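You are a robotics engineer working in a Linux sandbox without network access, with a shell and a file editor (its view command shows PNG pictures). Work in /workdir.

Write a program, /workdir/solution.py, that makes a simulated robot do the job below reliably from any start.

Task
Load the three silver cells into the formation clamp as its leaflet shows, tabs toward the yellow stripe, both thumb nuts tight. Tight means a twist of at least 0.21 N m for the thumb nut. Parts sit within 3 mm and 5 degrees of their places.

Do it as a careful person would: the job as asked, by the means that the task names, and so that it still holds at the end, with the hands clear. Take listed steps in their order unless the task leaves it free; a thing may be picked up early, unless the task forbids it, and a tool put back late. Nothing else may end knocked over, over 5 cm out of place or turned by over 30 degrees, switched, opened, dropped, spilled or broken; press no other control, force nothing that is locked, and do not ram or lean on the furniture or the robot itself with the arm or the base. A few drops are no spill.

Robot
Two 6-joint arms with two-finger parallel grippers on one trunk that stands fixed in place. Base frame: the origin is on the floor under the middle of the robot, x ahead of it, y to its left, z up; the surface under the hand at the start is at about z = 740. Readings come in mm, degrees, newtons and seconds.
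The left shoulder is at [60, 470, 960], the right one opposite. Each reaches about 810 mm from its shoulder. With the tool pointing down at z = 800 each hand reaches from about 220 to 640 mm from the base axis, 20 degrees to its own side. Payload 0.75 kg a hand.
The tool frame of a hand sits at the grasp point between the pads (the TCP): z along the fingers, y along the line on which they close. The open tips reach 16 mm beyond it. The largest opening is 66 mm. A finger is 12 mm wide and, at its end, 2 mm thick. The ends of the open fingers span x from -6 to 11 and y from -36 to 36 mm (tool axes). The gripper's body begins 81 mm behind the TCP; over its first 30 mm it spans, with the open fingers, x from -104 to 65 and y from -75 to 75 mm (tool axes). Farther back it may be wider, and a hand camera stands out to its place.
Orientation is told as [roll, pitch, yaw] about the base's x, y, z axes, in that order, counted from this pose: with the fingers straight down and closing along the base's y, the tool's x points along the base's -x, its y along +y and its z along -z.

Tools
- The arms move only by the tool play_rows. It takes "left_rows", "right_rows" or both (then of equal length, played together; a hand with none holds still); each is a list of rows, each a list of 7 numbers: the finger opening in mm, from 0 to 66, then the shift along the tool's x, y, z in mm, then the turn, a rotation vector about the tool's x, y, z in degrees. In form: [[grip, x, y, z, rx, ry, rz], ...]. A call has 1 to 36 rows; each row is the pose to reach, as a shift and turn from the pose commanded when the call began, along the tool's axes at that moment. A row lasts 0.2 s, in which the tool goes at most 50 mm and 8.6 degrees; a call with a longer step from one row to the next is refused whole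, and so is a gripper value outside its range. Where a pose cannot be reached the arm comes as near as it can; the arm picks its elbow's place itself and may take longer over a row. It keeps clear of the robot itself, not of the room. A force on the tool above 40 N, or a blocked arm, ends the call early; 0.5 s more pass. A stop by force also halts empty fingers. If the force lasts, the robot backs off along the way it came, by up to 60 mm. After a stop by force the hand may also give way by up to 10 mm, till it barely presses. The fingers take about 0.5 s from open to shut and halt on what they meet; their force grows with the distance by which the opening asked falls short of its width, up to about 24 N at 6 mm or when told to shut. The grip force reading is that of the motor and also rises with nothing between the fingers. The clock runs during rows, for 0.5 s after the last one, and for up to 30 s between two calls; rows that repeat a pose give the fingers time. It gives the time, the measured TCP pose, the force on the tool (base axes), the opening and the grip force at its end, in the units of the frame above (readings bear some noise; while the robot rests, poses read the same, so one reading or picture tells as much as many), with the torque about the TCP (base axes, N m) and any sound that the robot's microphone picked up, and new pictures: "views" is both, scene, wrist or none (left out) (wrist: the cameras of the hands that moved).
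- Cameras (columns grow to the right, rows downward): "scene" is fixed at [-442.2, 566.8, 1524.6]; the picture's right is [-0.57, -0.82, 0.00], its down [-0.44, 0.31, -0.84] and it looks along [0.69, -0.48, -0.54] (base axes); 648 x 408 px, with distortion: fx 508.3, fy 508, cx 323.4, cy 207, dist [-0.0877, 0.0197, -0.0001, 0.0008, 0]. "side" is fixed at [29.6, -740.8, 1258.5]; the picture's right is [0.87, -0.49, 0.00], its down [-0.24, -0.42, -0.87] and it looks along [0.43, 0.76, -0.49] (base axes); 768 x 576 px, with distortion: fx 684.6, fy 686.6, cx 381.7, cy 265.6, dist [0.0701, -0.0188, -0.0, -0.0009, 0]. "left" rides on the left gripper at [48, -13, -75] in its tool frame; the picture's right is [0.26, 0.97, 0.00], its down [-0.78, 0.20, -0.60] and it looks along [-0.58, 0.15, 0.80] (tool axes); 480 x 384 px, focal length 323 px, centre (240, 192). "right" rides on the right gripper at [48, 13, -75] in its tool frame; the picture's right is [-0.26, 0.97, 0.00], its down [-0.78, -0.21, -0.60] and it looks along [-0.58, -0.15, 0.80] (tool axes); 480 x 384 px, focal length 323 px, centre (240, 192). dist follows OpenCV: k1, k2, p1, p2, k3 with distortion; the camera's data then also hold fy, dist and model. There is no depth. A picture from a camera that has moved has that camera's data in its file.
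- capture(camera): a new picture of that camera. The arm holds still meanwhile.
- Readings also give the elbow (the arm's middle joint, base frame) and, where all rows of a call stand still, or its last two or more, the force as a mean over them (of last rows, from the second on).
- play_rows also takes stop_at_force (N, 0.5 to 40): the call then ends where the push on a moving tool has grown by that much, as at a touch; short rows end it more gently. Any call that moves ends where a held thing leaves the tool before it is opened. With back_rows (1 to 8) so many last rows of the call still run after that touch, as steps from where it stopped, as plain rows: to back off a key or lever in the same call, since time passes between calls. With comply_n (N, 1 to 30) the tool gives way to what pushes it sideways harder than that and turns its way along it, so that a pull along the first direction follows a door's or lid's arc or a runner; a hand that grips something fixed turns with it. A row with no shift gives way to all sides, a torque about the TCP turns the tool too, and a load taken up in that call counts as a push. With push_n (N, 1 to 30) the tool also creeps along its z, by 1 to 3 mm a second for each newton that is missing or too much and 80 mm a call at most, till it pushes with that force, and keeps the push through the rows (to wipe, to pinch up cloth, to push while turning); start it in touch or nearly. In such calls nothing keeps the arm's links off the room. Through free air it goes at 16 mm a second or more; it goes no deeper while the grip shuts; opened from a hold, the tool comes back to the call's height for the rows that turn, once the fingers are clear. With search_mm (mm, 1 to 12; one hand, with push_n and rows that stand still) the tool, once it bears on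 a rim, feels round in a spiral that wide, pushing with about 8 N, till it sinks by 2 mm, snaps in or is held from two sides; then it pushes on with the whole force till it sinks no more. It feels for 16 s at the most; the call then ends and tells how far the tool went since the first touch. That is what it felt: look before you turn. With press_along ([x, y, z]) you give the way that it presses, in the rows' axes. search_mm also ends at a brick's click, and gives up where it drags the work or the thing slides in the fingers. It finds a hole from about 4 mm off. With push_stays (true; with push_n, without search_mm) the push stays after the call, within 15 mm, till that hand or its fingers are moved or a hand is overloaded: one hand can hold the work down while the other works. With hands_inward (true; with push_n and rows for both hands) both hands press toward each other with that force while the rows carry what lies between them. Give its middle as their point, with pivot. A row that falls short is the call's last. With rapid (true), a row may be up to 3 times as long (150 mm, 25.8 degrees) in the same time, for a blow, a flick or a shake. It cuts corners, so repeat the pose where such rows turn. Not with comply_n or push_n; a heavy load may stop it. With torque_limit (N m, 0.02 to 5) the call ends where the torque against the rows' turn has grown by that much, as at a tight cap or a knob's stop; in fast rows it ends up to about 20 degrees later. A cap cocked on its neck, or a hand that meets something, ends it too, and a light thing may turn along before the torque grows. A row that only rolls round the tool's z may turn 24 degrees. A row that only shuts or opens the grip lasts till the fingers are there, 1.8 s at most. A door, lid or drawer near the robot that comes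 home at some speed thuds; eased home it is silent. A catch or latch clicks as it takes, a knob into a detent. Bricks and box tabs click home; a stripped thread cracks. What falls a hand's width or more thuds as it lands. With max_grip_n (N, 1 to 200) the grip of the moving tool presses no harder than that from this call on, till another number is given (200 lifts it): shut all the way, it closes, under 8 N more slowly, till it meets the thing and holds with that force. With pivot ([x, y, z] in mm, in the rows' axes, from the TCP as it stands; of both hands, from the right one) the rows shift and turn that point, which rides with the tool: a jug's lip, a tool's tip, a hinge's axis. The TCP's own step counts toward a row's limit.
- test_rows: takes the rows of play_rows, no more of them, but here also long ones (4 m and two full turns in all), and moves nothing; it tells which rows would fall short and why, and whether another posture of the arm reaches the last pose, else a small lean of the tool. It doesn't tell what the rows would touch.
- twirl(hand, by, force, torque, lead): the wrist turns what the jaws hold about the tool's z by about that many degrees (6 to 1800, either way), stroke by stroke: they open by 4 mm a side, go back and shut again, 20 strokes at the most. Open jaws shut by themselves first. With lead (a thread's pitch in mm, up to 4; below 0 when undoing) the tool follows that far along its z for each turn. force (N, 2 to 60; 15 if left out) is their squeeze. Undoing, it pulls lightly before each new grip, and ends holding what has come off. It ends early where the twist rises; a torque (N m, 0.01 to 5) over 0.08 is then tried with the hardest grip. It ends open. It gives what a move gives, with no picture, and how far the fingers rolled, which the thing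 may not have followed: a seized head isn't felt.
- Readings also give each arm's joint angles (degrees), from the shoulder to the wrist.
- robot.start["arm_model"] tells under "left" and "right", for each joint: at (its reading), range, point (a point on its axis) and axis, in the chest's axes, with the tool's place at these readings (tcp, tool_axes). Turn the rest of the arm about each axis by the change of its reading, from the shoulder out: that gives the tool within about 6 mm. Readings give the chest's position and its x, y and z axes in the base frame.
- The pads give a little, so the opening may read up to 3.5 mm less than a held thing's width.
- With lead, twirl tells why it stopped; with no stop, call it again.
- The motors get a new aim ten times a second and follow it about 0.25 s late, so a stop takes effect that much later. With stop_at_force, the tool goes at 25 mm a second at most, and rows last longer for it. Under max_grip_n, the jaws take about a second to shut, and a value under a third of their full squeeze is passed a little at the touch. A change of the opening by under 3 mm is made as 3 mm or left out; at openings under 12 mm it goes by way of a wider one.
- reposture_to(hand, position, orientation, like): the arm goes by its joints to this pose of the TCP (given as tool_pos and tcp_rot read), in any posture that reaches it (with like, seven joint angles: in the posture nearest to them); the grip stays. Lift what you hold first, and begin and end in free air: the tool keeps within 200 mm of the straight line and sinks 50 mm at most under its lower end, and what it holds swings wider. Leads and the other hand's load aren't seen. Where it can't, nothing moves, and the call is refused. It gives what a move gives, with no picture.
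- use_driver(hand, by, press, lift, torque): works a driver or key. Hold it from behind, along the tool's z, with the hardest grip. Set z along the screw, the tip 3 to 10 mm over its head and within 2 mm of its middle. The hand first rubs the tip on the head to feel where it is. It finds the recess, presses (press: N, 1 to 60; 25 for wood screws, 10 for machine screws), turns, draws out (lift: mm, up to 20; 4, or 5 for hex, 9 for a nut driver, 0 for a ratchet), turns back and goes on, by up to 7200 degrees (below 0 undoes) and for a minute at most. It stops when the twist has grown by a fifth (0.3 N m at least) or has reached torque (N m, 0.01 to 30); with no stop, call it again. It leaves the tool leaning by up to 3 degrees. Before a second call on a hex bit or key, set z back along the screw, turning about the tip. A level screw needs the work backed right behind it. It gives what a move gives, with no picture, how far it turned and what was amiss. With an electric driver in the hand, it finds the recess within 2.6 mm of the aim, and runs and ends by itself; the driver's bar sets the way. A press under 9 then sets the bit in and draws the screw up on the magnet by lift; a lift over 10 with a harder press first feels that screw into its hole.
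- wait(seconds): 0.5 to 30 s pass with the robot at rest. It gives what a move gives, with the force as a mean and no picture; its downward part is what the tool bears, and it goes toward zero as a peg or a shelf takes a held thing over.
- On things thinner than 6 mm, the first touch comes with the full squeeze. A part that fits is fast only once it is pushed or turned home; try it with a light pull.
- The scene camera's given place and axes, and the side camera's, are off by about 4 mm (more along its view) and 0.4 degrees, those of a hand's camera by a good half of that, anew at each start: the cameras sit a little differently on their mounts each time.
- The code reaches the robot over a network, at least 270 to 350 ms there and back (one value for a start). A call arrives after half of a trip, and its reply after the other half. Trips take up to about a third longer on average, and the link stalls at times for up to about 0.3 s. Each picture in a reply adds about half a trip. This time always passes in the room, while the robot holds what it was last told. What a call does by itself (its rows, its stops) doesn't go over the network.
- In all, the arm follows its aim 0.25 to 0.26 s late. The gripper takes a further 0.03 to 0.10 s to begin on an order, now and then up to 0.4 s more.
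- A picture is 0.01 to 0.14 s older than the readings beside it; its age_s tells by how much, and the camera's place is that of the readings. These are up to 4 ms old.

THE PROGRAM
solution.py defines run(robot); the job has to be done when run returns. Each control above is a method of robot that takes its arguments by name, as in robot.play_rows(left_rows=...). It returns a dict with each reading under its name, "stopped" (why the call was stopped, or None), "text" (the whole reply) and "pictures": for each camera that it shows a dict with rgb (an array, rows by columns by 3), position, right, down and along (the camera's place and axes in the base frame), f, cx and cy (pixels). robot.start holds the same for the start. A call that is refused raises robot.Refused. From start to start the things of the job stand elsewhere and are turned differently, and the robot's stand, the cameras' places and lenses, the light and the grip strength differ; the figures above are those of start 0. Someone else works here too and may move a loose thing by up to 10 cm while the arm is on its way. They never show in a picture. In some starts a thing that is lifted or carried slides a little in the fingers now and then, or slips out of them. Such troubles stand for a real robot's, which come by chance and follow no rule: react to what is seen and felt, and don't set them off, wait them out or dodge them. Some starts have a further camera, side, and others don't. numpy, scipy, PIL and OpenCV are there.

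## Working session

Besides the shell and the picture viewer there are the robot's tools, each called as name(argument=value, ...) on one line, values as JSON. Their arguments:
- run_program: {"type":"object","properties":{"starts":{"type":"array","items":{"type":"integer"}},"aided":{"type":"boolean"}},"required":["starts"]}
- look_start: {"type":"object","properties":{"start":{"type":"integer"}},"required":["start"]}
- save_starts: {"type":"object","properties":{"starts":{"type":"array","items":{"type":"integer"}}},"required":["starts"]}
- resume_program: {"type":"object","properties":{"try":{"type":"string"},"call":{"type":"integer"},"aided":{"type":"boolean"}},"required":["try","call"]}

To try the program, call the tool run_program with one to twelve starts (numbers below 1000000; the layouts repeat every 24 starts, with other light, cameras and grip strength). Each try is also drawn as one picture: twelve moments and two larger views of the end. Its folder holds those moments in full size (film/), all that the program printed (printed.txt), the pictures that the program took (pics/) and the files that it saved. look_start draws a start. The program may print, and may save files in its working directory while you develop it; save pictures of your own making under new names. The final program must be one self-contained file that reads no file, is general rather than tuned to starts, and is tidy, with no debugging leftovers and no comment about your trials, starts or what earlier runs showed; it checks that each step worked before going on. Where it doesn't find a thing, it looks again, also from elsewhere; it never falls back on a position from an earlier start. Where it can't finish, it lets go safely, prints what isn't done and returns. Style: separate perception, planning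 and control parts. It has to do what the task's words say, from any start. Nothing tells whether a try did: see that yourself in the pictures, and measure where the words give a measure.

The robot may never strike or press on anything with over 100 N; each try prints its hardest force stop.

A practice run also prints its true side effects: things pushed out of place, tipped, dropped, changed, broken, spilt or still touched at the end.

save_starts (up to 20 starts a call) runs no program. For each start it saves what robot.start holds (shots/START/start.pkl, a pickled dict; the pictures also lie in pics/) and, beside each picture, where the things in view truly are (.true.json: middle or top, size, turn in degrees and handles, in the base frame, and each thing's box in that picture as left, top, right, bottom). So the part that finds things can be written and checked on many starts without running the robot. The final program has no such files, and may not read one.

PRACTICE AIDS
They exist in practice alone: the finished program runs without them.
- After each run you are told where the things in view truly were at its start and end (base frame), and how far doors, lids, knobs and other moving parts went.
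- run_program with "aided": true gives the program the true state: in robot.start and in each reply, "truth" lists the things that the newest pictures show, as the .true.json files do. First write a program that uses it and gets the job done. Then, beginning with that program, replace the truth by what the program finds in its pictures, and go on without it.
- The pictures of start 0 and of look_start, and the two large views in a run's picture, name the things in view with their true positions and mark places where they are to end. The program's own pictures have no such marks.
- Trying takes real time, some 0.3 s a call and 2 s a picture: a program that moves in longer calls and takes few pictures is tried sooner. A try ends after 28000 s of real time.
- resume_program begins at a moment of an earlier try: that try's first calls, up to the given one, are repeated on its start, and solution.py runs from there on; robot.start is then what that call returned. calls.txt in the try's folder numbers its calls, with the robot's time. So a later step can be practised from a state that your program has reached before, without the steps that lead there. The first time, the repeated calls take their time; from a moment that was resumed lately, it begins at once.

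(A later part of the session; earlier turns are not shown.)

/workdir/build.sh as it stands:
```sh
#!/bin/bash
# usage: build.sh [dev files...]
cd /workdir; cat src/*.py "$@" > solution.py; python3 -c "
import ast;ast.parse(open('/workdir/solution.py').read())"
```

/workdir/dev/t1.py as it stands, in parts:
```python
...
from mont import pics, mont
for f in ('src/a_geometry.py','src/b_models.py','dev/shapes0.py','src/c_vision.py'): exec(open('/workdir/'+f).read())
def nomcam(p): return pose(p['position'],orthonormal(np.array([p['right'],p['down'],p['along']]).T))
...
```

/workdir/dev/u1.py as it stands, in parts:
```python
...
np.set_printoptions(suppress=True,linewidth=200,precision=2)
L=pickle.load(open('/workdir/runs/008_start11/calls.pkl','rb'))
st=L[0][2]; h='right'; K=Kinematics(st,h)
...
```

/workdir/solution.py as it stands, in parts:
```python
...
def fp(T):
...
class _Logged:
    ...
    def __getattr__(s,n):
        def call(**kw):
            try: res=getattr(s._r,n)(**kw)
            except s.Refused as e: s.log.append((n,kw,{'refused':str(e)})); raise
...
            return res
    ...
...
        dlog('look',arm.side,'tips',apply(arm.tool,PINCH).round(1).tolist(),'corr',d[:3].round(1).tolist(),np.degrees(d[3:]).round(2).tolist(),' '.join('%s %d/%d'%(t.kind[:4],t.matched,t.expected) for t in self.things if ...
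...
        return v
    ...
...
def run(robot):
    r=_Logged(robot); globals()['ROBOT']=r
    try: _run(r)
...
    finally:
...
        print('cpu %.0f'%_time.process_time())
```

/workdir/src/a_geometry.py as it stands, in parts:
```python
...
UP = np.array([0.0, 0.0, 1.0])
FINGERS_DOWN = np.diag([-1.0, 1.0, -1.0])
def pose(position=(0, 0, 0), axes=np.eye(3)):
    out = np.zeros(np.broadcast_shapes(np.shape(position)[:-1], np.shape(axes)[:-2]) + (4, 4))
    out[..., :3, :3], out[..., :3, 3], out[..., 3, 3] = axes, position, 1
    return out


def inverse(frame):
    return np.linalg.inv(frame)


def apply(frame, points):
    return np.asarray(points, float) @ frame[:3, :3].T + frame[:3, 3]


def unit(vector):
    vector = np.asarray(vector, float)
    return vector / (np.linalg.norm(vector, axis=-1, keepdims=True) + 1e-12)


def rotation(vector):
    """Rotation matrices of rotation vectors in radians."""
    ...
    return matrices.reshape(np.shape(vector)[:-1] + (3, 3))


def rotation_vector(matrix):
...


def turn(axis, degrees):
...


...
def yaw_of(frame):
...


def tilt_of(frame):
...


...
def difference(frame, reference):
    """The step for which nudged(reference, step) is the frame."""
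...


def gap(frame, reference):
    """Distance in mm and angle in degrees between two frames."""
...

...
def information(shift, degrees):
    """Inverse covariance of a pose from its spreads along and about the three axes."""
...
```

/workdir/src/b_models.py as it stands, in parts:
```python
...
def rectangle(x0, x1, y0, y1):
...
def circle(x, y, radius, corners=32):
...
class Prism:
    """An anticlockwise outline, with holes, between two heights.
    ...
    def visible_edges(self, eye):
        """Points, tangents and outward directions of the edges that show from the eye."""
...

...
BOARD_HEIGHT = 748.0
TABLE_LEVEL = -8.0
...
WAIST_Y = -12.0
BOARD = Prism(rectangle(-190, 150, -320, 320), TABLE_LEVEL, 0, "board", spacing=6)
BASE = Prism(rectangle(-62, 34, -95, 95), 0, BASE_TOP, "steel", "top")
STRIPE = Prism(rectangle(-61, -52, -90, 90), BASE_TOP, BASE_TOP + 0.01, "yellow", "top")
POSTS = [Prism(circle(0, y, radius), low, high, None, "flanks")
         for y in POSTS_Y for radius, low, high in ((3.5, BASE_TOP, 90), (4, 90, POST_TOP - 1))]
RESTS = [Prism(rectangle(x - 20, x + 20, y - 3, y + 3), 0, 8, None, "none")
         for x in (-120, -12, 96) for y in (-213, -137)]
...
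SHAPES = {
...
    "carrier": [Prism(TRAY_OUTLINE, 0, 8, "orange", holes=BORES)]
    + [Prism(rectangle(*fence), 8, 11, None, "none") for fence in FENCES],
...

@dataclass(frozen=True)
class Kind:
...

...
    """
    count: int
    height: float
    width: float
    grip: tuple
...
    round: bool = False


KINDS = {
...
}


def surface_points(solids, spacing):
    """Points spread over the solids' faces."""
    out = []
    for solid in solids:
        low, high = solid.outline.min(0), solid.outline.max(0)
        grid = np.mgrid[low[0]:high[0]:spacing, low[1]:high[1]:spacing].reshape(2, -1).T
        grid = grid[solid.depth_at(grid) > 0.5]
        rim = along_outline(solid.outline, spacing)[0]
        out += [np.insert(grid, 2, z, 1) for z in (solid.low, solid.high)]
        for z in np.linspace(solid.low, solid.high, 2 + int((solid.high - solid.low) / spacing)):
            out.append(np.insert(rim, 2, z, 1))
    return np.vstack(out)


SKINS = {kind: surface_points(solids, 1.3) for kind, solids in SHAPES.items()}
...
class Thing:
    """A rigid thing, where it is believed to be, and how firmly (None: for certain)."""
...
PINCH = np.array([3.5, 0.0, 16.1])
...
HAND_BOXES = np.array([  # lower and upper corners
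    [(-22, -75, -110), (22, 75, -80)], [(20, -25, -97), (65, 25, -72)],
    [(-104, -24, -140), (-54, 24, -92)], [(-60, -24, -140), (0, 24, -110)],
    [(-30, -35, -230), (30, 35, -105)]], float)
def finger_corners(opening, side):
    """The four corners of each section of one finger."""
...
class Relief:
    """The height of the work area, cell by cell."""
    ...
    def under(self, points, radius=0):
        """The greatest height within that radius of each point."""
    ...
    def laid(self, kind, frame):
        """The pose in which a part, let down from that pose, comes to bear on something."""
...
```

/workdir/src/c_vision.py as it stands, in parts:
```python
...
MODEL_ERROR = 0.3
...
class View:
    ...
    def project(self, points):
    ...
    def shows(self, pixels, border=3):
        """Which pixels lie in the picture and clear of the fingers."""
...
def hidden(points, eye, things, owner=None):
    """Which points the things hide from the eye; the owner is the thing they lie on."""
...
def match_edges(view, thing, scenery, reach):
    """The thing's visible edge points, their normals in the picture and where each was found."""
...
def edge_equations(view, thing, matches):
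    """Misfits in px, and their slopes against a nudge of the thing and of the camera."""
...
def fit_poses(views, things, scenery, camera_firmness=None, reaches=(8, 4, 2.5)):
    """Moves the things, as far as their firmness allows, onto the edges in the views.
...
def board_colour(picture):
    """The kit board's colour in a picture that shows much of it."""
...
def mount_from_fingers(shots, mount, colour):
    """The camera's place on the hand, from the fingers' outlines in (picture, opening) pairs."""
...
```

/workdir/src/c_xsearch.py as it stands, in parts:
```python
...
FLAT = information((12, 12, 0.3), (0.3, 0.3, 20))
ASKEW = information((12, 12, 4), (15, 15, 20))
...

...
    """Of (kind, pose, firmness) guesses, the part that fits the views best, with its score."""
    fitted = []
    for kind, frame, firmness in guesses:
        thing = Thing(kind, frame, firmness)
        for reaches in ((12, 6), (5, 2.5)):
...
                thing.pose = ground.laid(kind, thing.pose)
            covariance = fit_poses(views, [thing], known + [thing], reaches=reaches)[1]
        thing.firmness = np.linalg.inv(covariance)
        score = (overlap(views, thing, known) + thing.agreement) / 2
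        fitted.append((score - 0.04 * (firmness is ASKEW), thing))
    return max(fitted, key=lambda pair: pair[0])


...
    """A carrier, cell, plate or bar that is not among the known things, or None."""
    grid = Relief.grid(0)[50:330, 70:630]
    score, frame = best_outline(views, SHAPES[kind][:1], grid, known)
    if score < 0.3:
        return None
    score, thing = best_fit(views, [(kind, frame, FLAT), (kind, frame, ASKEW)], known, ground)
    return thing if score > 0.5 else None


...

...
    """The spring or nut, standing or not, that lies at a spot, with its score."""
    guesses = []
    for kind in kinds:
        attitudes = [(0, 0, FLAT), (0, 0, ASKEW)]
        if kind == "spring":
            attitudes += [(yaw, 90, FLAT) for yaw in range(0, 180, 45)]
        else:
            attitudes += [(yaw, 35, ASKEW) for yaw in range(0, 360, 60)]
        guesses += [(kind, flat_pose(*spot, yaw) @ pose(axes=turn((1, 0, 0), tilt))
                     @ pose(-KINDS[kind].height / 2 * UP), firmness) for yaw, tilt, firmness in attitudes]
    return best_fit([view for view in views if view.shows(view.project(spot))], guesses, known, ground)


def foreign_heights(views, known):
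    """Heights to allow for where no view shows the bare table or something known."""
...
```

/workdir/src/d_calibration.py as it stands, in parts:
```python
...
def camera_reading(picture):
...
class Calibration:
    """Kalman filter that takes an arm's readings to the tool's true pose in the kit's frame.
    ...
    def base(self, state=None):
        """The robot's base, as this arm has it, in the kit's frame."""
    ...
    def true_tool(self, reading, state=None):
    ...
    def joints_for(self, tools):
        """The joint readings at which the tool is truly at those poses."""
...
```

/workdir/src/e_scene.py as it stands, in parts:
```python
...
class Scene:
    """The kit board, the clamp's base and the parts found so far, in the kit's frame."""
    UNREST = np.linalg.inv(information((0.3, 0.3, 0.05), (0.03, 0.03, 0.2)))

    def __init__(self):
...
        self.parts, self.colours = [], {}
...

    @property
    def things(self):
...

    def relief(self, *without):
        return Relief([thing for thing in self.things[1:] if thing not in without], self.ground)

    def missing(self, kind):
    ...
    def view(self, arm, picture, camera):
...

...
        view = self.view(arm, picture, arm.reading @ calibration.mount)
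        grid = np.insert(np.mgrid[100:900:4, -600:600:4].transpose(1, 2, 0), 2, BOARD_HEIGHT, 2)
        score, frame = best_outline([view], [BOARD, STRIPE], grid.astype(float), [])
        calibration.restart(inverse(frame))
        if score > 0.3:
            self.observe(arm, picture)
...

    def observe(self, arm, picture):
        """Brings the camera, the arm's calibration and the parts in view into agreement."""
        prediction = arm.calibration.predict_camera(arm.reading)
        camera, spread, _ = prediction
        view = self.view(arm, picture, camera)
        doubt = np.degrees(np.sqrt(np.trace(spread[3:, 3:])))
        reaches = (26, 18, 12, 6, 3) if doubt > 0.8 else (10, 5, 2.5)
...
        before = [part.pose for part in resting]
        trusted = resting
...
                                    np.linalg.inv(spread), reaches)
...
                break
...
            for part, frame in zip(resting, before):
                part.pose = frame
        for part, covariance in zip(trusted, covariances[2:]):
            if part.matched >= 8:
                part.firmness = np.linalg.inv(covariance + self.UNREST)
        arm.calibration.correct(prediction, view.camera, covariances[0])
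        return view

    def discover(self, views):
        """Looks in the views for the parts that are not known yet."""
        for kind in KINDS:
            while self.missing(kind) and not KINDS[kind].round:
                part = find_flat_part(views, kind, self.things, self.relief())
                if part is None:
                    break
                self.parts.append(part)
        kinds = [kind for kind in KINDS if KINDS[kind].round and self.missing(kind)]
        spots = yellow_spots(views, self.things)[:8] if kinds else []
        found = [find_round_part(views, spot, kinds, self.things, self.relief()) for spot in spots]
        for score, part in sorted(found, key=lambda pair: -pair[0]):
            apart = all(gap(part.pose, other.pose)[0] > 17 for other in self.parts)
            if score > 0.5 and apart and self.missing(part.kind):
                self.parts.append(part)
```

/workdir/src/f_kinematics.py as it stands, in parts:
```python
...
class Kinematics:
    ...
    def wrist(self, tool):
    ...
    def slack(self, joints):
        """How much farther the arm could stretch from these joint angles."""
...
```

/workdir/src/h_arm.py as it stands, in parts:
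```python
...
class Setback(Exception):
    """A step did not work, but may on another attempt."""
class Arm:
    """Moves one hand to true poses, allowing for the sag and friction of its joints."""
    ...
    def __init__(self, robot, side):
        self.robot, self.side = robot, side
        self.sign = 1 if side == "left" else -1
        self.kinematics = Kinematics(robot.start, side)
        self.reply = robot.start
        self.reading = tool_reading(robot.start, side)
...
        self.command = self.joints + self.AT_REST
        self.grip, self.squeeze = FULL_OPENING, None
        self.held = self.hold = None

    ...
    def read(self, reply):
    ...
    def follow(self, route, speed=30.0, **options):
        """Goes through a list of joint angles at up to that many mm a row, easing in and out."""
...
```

```bash
cd /workdir && python3 - <<'EOF'
m=open('src/b_models.py').read()
m=m.replace('''    "clamp": [BOARD, BASE, STRIPE] + POSTS + RESTS,
''','''    "board": [BOARD] + RESTS,
    "base": [BASE, STRIPE] + POSTS,
''')
m=m.replace("# The clamp's frame has its origin between the posts, level with the top of the kit board.","# The kit's frame lies on top of the kit board, between the posts of the clamp as laid out.")
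a=m.index('@dataclass(frozen=True)'); b=m.index('def surface_points')
m=m[:a]+'''@dataclass(frozen=True)
class Kind:
    """How many there are of a part and how it is held.

    The pads close along x on the point grip, with the tips that much deeper.
    """
    count: int
    height: float
    width: float
    grip: tuple
    depth: float
    squeeze: float = 200
    round: bool = False


KINDS = {
    "carrier": Kind(3, 8, 33, (0, WAIST_Y, 5), 3),
    "cell": Kind(3, 4, 36, (0, WAIST_Y, 2), 4.5, squeeze=12),
    "plate": Kind(1, 8, 33, (0, WAIST_Y, 5), 3),
    "spring": Kind(2, 25, 17.5, (0, 0, 14), 5, round=True),
    "bar": Kind(1, 8, 24, (0, 0, 5), 3),
    "nut": Kind(2, 14, 30, (0, 0, 9.5), 5, round=True),
}


'''+m[b:]
open('src/b_models.py','w').write(m)
s=open('src/e_scene.py').read()
s=s.replace('''        self.clamp = Thing("clamp", np.eye(4))
        self.parts, self.colours = [], {}
        self.ground = TABLE_LEVEL
''','''        self.board = Thing("board", np.eye(4))
        self.base = Thing("base", np.eye(4), information((6, 6, 0.1), (0.05, 0.05, 2)))
        self.parts, self.colours = [], {}
        self.ground = Relief([self.board]).heights
''').replace("return [self.clamp] + self.parts","return [self.board, self.base] + self.parts")
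s=s.replace("Relief([thing for thing in self.things if thing not in without], self.ground)","Relief([thing for thing in self.things[1:] if thing not in without], self.ground)")
s=s.replace("return score > 0.3 and self.clamp.agreement > 0.5 and self.clamp.matched > 100","return score > 0.3 and all(thing.agreement > 0.5 and thing.matched > 50 for thing in self.things[:2])")
s=s.replace("resting = [part for part in self.parts if part is not arm.held]","resting = [thing for thing in self.things[1:] if thing is not arm.held]")
s=s.replace("[self.clamp] + trusted","[self.board] + trusted")
a=s.index("        for _ in range(2):\n            covariances"); b=s.index("        for part, covariance in zip(trusted")
s=s[:a]+'''        for last in (False, True):
            covariances = fit_poses([view], [self.board] + trusted, self.things,
                                    np.linalg.inv(spread), reaches)
            agreeing = [part for part in trusted if part.agreement > 0.4 or part.matched < 4]
            if last or len(agreeing) == len(trusted):
                break
            trusted, view.camera = agreeing, camera
            for part, frame in zip(resting, before):
                part.pose = frame
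'''+s[b:]
s=s.replace("part.firmness = np.linalg.inv(covariance + self.UNREST)","part.firmness = np.linalg.inv(covariance + self.UNREST)")
s=s.replace("information((0.3, 0.3, 0.15), (0.15, 0.15, 0.25))","information((0.3, 0.3, 0.05), (0.03, 0.03, 0.2))")
s=s.replace('"""The clamp and the parts found so far, in the clamp\'s frame."""','"""The kit board, the clamp\'s base and the parts found so far, in the kit\'s frame."""')
open('src/e_scene.py','w').write(s)
s=open('src/d_calibration.py').read().replace("clamp's frame","kit's frame"); open('src/d_calibration.py','w').write(s)
s=open('src/c_xsearch.py').read()
s=s.replace('''def best_fit(views, guesses, known):
    """Of (kind, pose, firmness) guesses, the part that fits the views best, with its score."""
    ground, fitted = Relief(known), []
''','''def best_fit(views, guesses, known, ground):
    """Of (kind, pose, firmness) guesses, the part that fits the views best, with its score."""
    fitted = []
''').replace('''            thing.pose = ground.laid(kind, thing.pose) if firmness is FLAT or reaches[0] > 5 else thing.pose
''','''            if firmness is FLAT or not thing.expected:
                thing.pose = ground.laid(kind, thing.pose)
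''').replace("def find_flat_part(views, kind, known):","def find_flat_part(views, kind, known, ground):").replace("(kind, frame, ASKEW)], known)","(kind, frame, ASKEW)], known, ground)")
s=s.replace("def find_round_part(views, spot, kinds, known):","def find_round_part(views, spot, kinds, known, ground):").replace("guesses, known)\n\n\ndef foreign","guesses, known, ground)\n\n\ndef foreign")
open('src/c_xsearch.py','w').write(s)
s=open('src/e_scene.py').read()
s=s.replace("find_flat_part(views, kind, self.things)","find_flat_part(views, kind, self.things, self.relief())").replace("find_round_part(views, spot, kinds, self.things)","find_round_part(views, spot, kinds, self.things, self.relief())")
open('src/e_scene.py','w').write(s)
EOF
cat > src/g_planner.py <<'EOF'
# ======================================================================
# Planning: grasps, relays between the hands, and paths
# ======================================================================

X_AXIS = np.array([1.0, 0.0, 0.0])
LEAST_SLACK = 7.0


def hand_skin(opening):
    """Points on the hand, in tool axes."""
    boxes = [Prism(rectangle(x0, x1, y0, y1), z0, z1) for (x0, y0, z0), (x1, y1, z1) in HAND_BOXES]
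    out = [BODY_SKIN]
    for side in (-1, 1):
        corners = finger_corners(opening, side)
        for upper, lower in zip(corners, corners[1:]):
            for share in np.linspace(0, 1, 2 + int((lower[0, 2] - upper[0, 2]) / 4)):
                ring = (upper + share * (lower - upper))[[0, 1, 3, 2]]
                out += [ring + part * (np.roll(ring, 1, 0) - ring) for part in (0, 0.25, 0.5, 0.75)]
    return np.vstack(out)


BODY_SKIN = surface_points([Prism(rectangle(x0, x1, y0, y1), z0, z1)
                            for (x0, y0, z0), (x1, y1, z1) in HAND_BOXES], 7.0)


def hand_pose(position, yaw, lean=0.0):
    """The tool pointing down, its camera on the -x side at yaw 0, leaning about its closing axis."""
    return pose(position, turn(UP, yaw) @ turn((0, 1, 0), lean) @ FINGERS_DOWN)


def within_reach(arm, tool):
    """The pose, drawn toward the arm's shoulder as far as it must be."""
    toward = unit((apply(arm.calibration.base(), arm.kinematics.shoulder) - tool[:3, 3]) * (1, 1, 0))
    choices = pose(np.arange(0, 400, 2)[:, None] * toward) @ tool
    return choices[np.argmax(arm.kinematics.slack(arm.calibration.joints_for(choices)) > LEAST_SLACK - 2)]


def sweep(arm, start, goal):
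    """Poses from one to another: the wrist goes straight, and the hand turns the way its joints allow."""
    spin = Rotation.from_matrix(goal[:3, :3] @ start[:3, :3].T).as_quat()
    yaw = (np.degrees(2 * np.arctan2(spin[2], spin[3])) + 180) % 360 - 180
    tilt = rotation_vector(turn(UP, -yaw) @ goal[:3, :3] @ start[:3, :3].T)
    shares = np.linspace(0, 1, 25)
    wrists = np.linspace(arm.kinematics.wrist(start), arm.kinematics.wrist(goal), len(shares))
    ways = []
    for way in (yaw, yaw - np.copysign(360, yaw)):
        axes = turn(UP, way * shares) @ rotation(tilt * shares[:, None]) @ start[:3, :3]
        ways.append(pose(wrists + arm.kinematics.hand_length * axes[:, :, 2], axes))
    return min(ways, key=lambda way: np.abs(np.diff(arm.calibration.joints_for(way), axis=0)).sum())


def path(arm, goal, relief):
    """Joint angles that take the hand, and what it holds, up, over everything, and down to a pose."""
    start, skin = arm.tool, hand_skin(arm.grip if arm.held is None else arm.opening)
    if arm.held is not None:
        skin = np.vstack([skin, apply(arm.hold, SKINS[arm.held.kind][::5])])
    across = sweep(arm, start, goal)
    points = [apply(tool, skin) for tool in across]
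    needed = [tool[2, 3] + (relief.under(spots, 14) + 16 - spots[:, 2]).max()
              for tool, spots in zip(across, points)]
    across[:, 2, 3] = np.maximum(across[:, 2, 3], max(needed))
    tools = [*np.linspace(start, across[0], 6)[1:], *across[1:-1], *np.linspace(across[-1], goal, 6)]
    joints = arm.calibration.joints_for(np.array([within_reach(arm, tool) for tool in tools]))
    return np.clip(joints, *(arm.kinematics.limits + (3, -3)).T)


EOF
sed -i '/boxes = \[Prism(rectangle(x0, x1, y0, y1), z0, z1) for (x0, y0, z0), (x1, y1, z1) in HAND_BOXES\]/d' src/g_planner.py
cat > src/i_worker.py <<'EOF'
# ======================================================================
# Control: looking about
# ======================================================================

# Poses as (x, y, z, yaw): the first two lists in the robot's frame for the left arm and mirrored
# for the right one, the others in the kit's frame.
PARKED = (300, 380, 1020, 0)
OVERVIEWS = [(290, 70, 1090, -8), (330, 20, 1040, -30), (250, 160, 1090, -20), (330, 200, 1050, 20)]
SURVEY = {
    "right": [(-200, -330, 230, 0), (-50, -400, 190, 10), (-20, -130, 200, -90), (-190, -130, 190, 0),
              (-110, -330, 190, 80)],
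    "left": [(-190, 260, 220, 0), (-20, 120, 200, 90), (-90, 330, 190, -80), (-200, 40, 200, 0)],
}


class Worker:
    """Both arms and what is known of the scene."""

    def __init__(self, robot):
        self.robot, self.scene = robot, Scene()
        self.arms = [Arm(robot, "right"), Arm(robot, "left")]

    def go_uncalibrated(self, arm, x, y, z, yaw):
        arm.follow([arm.kinematics.joints(hand_pose((x, arm.sign * y, z), arm.sign * yaw))])

    def park(self, arm):
        x, y, z, yaw = PARKED
        goal = arm.calibration.base() @ hand_pose((x, arm.sign * y, z), yaw)
        if gap(arm.tool, goal)[0] > 40:
            arm.follow(path(arm, goal, self.scene.relief(arm.held)))

    def travel(self, arm, goal):
        """Takes a hand to a pose, with the other one out of its way."""
        for other in self.arms:
            if other is not arm:
                self.park(other)
        arm.follow(path(arm, goal, self.scene.relief(arm.held)))

    def look(self, arm):
        return self.scene.observe(arm, arm.picture())

    def find_kit(self, arm):
        """Finds the kit board, and the camera's place on the hand, with one arm."""
        for overview in OVERVIEWS:
            self.go_uncalibrated(arm, *overview)
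            picture = arm.picture()
            colour = board_colour(picture)
            if colour is None:
                continue
            shots = [(picture, arm.opening), (self.robot.start["pictures"][arm.side], arm.opening)]
            arm.calibration.mount = mount_from_fingers(shots, arm.nominal_mount, colour)
            if self.scene.find_kit(arm, picture, colour):
                return
        raise Setback("the clamp and its kit board were not found")

    def survey(self):
        """Calibrates both arms against the kit board and finds the parts."""
        views = []
        for arm in self.arms:
            self.go_uncalibrated(arm, *PARKED)
        for arm in self.arms:
            self.find_kit(arm)
            for x, y, z, yaw in SURVEY[arm.side]:
                arm.follow(path(arm, hand_pose((x, y, z), yaw), self.scene.relief()))
                views.append(self.look(arm))
            self.park(arm)
        self.scene.discover(views)
        self.scene.ground = np.maximum(self.scene.ground, foreign_heights(views, self.scene.things))


EOF
python3 - <<'EOF'
s=open('/workdir/src/h_arm.py').read()
s=s.replace('''        mount = inverse(self.reading) @ camera_reading(robot.start["pictures"][side])
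        self.calibration = Calibration(self.kinematics, mount)
''','''        self.nominal_mount = inverse(self.reading) @ camera_reading(robot.start["pictures"][side])
        self.calibration = Calibration(self.kinematics, self.nominal_mount)
''')
open('/workdir/src/h_arm.py','w').write(s)
s=open('/workdir/src/e_scene.py').read()
s=s.replace('''    def find_clamp(self, arm, picture):
        """Sets an arm's calibration from a picture that shows the clamp; tells if it does."""
        colour, calibration = board_colour(picture), arm.calibration
        if colour is None:
            return False
        self.colours[arm.side] = colour
''','''    def find_kit(self, arm, picture, colour):
        """Starts an arm's calibration from a picture of the kit; tells if it showed the kit."""
        self.colours[arm.side], calibration = colour, arm.calibration
''')
open('/workdir/src/e_scene.py','w').write(s)
EOF
cat > dev/devlog.py <<'EOF'
import pickle as _pickle, time as _time, traceback as _tb
_OUT=open('log.txt','w',buffering=1)
def dlog(*a):
    print('[%d/%d]'%(len(ROBOT.log)-1,ROBOT.npic),*a,file=_OUT)
def fp(T):
    return '(%.1f %.1f %.1f y%.1f t%.1f)'%(*T[:3,3],yaw_of(T),tilt_of(T))
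def overlay(view,things,k=2):
    im=cv2.resize(np.ascontiguousarray(view.rgb[:,:,::-1].astype(np.uint8)),None,fx=k,fy=k,interpolation=cv2.INTER_CUBIC)
    eye=view.camera[:3,3]
    for t in things:
        for s in t.solids:
            l,_,_=s.visible_edges(apply(inverse(t.pose),eye)); X=apply(t.pose,l)
            if not len(X): continue
            ok=~hidden(X,eye,things,t)&view.shows(view.project(X))&(apply(inverse(view.camera),X)[:,2]>20)
            for p in view.project(X[ok]): cv2.circle(im,(int((p[0]+.5)*k),int((p[1]+.5)*k)),1,(0,0,255),-1)
        e=t.expected; m=match_edges(view,t,things,2.5); t.expected=e
        if len(m):
            r,b,_=edge_equations(view,t,m); ok=np.abs(r)<1.25*np.hypot(1,MODEL_ERROR*np.linalg.norm(b[:,:3],axis=1))
            for p in view.project(apply(t.pose,m[ok,:3])): cv2.circle(im,(int((p[0]+.5)*k),int((p[1]+.5)*k)),1,(0,255,0),-1)
    return im
class _Logged:
    def __init__(s,r): s._r=r; s.start=r.start; s.Refused=r.Refused; s.log=[('start',{},s._pack(r.start))]; s.npic=0
    def _pack(s,d):
        d=dict(d); d['pictures']={c:{**p,'rgb':cv2.imencode('.png',p['rgb'])[1]} for c,p in d.get('pictures',{}).items() if c in('left','right')}; return d
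    def __getattr__(s,n):
        def call(**kw):
            try: res=getattr(s._r,n)(**kw)
            except s.Refused as e: s.log.append((n,kw,{'refused':str(e)})); raise
            s.log.append((n,kw,s._pack(res))); s.npic+=n=='capture'
            if res.get('stopped'): dlog('STOPPED',n,res['stopped'])
            ex=[l for l in res.get('text','').split('\n') if not l.startswith(('time_s','left_','right_','chest','left joints','right joints')) and n!='capture']
            if ex: dlog('TEXT',n,' | '.join(ex)[:600])
            return res
        return call
if 'Worker' in globals():
    _observe=Scene.observe
    def _obs(self,arm,picture,*a,**k):
        pred=arm.calibration.true_tool(arm.reading); v=_observe(self,arm,picture,*a,**k); d=difference(arm.tool,pred)
        dlog('look',arm.side,'tips',apply(arm.tool,PINCH).round(1).tolist(),'corr',d[:3].round(1).tolist(),np.degrees(d[3:]).round(2).tolist(),' '.join('%s %d/%d'%(t.kind[:4],t.matched,t.expected) for t in self.things if t.expected>7))
        if SAVE: cv2.imwrite('ov_%03d.jpg'%ROBOT.npic,overlay(v,self.things),[cv2.IMWRITE_JPEG_QUALITY,85])
        return v
    Scene.observe=_obs
    _discover=Scene.discover
    def _disc(self,*a,**k):
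        old=list(self.parts); t=_time.process_time(); r=_discover(self,*a,**k)
        dlog('discover %.1fs'%(_time.process_time()-t),' '.join('%s%s %d/%d'%(p.kind,fp(p.pose),p.matched,p.expected) for p in self.parts if p not in old)); return r
    Scene.discover=_disc
SAVE=True
_run=run
def run(robot):
    r=_Logged(robot); globals()['ROBOT']=r
    try: _run(r)
    except Exception: dlog(_tb.format_exc()); raise
    finally:
        if not getattr(robot,'replay',0): _pickle.dump(r.log,open('calls.pkl','wb'))
        print('cpu %.0f'%_time.process_time())
EOF
cat > dev/exp6.py <<'EOF'
def run(robot):
    w=Worker(robot); globals()['W']=w; w.survey()
    print({k:w.scene.missing(k) for k in KINDS if w.scene.missing(k)})
EOF
./build.sh dev/exp6.py dev/devlog.py
cat > dev/t_kit.py <<'EOF'
import pickle,sys,os,time
src=''.join(open('/workdir/src/'+f).read() for f in sorted(os.listdir('/workdir/src')) if f.endswith('.py'))
exec(src); run=None; os.chdir('/tmp'); exec(open('/workdir/dev/devlog.py').read()); SAVE=False
sys.path.insert(0,'/workdir'); os.chdir('/workdir'); from dump import things
class R:
    Refused=Exception
for s in map(int,sys.argv[1:]):
    r=R(); r.start=pickle.load(open(f'shots/{s}/start.pkl','rb')); ROBOT=_Logged(r)
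    b=[t for t in things(s) if t['name']=='clamp base'][0]['centre']
    for side in('right','left'):
        sc=Scene(); a=Arm(r,side); p=r.start['pictures'][side]; t=time.time(); c=board_colour(p)
        m=mount_from_fingers([(p,a.opening)],a.nominal_mount,c); a.calibration.mount=m
        ok=sc.find_kit(a,p,c); o=inverse(a.calibration.base())
        print(s,side,r.start[side+'_tool_pos'],ok,'err',(o[:3,3]-[b[0]+14,b[1],748]).round(0),'yaw %.1f'%yaw_of(o),'board %d/%d base %d/%d'%(sc.board.matched,sc.board.expected,sc.base.matched,sc.base.expected),'mount',(m[:3,3]-a.nominal_mount[:3,3]).round(1),'%.1fs'%(time.time()-t))
EOF
python3 dev/t_kit.py 0 1 2 3 4 5 6 7 11 13 19; python3 -c "
import pickle;print(pickle.load(open('/workdir/shots/0/start.pkl','rb'))['arm_model']['left']['range'])"
```

```text
0 right [314.0, -161.4, 1072.2] True err [ -1. -14.  -2.] yaw -0.6 board 106/112 base 234/349 mount [ 0.7 -0.5  2.5] 0.8s
0 left [327.1, 134.9, 1050.8] True err [ 0.  1. -1.] yaw 0.1 board 109/120 base 160/230 mount [ 4.1 -0.1 -3.9] 0.8s
1 right [364.3, -280.1, 1077.9] True err [-2.  3. -0.] yaw 0.9 board 124/135 base 237/334 mount [-1.7  0.3  1.6] 0.8s
1 left [348.9, 53.5, 996.5] False err [ 89. 110.   0.] yaw 70.0 board 0/0 base 0/0 mount [-2.2 -0.4  0.4] 0.7s
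2 right [336.5, -248.6, 1034.7] True err [-12.  20.  -3.] yaw 4.7 board 119/127 base 260/373 mount [0.2 0.8 2.2] 0.8s
2 left [346.8, 64.5, 1008.7] False err [11. 22.  0.] yaw -5.0 board 0/0 base 0/0 mount [0.7 1.1 3.2] 0.7s
3 right [313.3, -164.8, 1080.4] True err [-8. 15. -1.] yaw 5.5 board 126/130 base 266/389 mount [-0.5  1.9  0. ] 0.8s
3 left [327.1, 134.2, 993.8] False err [363.  86.   0.] yaw 180.0 board 0/0 base 0/0 mount [ 0.3 -0.4  1.5] 0.7s
4 right [301.8, -183.5, 1080.1] True err [ 19. -29.  -0.] yaw -5.9 board 114/119 base 279/404 mount [ 0.6 -0.2  4.9] 0.8s
4 left [280.6, 70.0, 1064.2] False err [19. 52.  0.] yaw 5.0 board 0/0 base 0/0 mount [1.3 2.8 4. ] 0.7s
5 right [320.3, -150.5, 1056.4] True err [-14.  21.  -1.] yaw 4.7 board 134/136 base 232/332 mount [ 1.5 -1.3  2.4] 0.8s
5 left [335.3, 112.1, 1037.9] True err [-0.  2. -1.] yaw 0.1 board 111/112 base 287/385 mount [ 4.8 -0.5 -4.1] 0.8s
6 right [456.6, -343.7, 1007.8] False err [ 277. -192.    0.] yaw -70.0 board 0/0 base 0/0 mount [-1.8  1.   2.4] 0.7s
6 left [332.5, 118.4, 988.4] False err [-3.  4.  0.] yaw -5.0 board 0/0 base 0/0 mount [ 1.6 -1.2 -0.6] 0.7s
7 right [308.5, -173.5, 1088.4] True err [  7. -12.  -1.] yaw -4.2 board 132/136 base 222/326 mount [-0.7  1.9  1.9] 0.7s
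7 left [347.2, 63.8, 1019.0] False err [-104.   14.    1.] yaw -175.7 board 23/78 base 118/306 mount [ 2.8  0.6 -2.1] 0.7s
11 right [322.7, -143.6, 1013.2] True err [-10.   8.  -1.] yaw 4.6 board 108/119 base 238/343 mount [ 3.3 -0.4  0.8] 0.8s
11 left [266.3, 114.6, 1067.0] False err [-5. -2.  0.] yaw 5.0 board 0/0 base 0/0 mount [-1.3  0.2 -0.2] 0.7s
13 right [309.4, -171.9, 1069.4] True err [ 7. 12. -2.] yaw -0.5 board 97/106 base 186/276 mount [-0.6  2.9  0.2] 0.7s
13 left [335.9, 111.5, 1019.0] True err [-24. -13.  -3.] yaw -7.0 board 74/104 base 209/317 mount [-1.3 -0.5  0.4] 0.8s
19 right [275.0, -89.1, 1080.9] True err [-1.  2. -2.] yaw 0.4 board 146/168 base 213/265 mount [-2.5  2.2 -0.1] 0.8s
19 left [365.1, 202.5, 1022.2] False err [15. 20.  0.] yaw 0.0 board 0/0 base 0/0 mount [-4.1 -3.1  2.2] 0.7s
[[-175.0, 175.0], [-104.0, 70.0], [0.0, 0.0], [2.0, 178.0], [-175.0, 175.0], [-105.0, 126.0], [-175.0, 175.0]]
```

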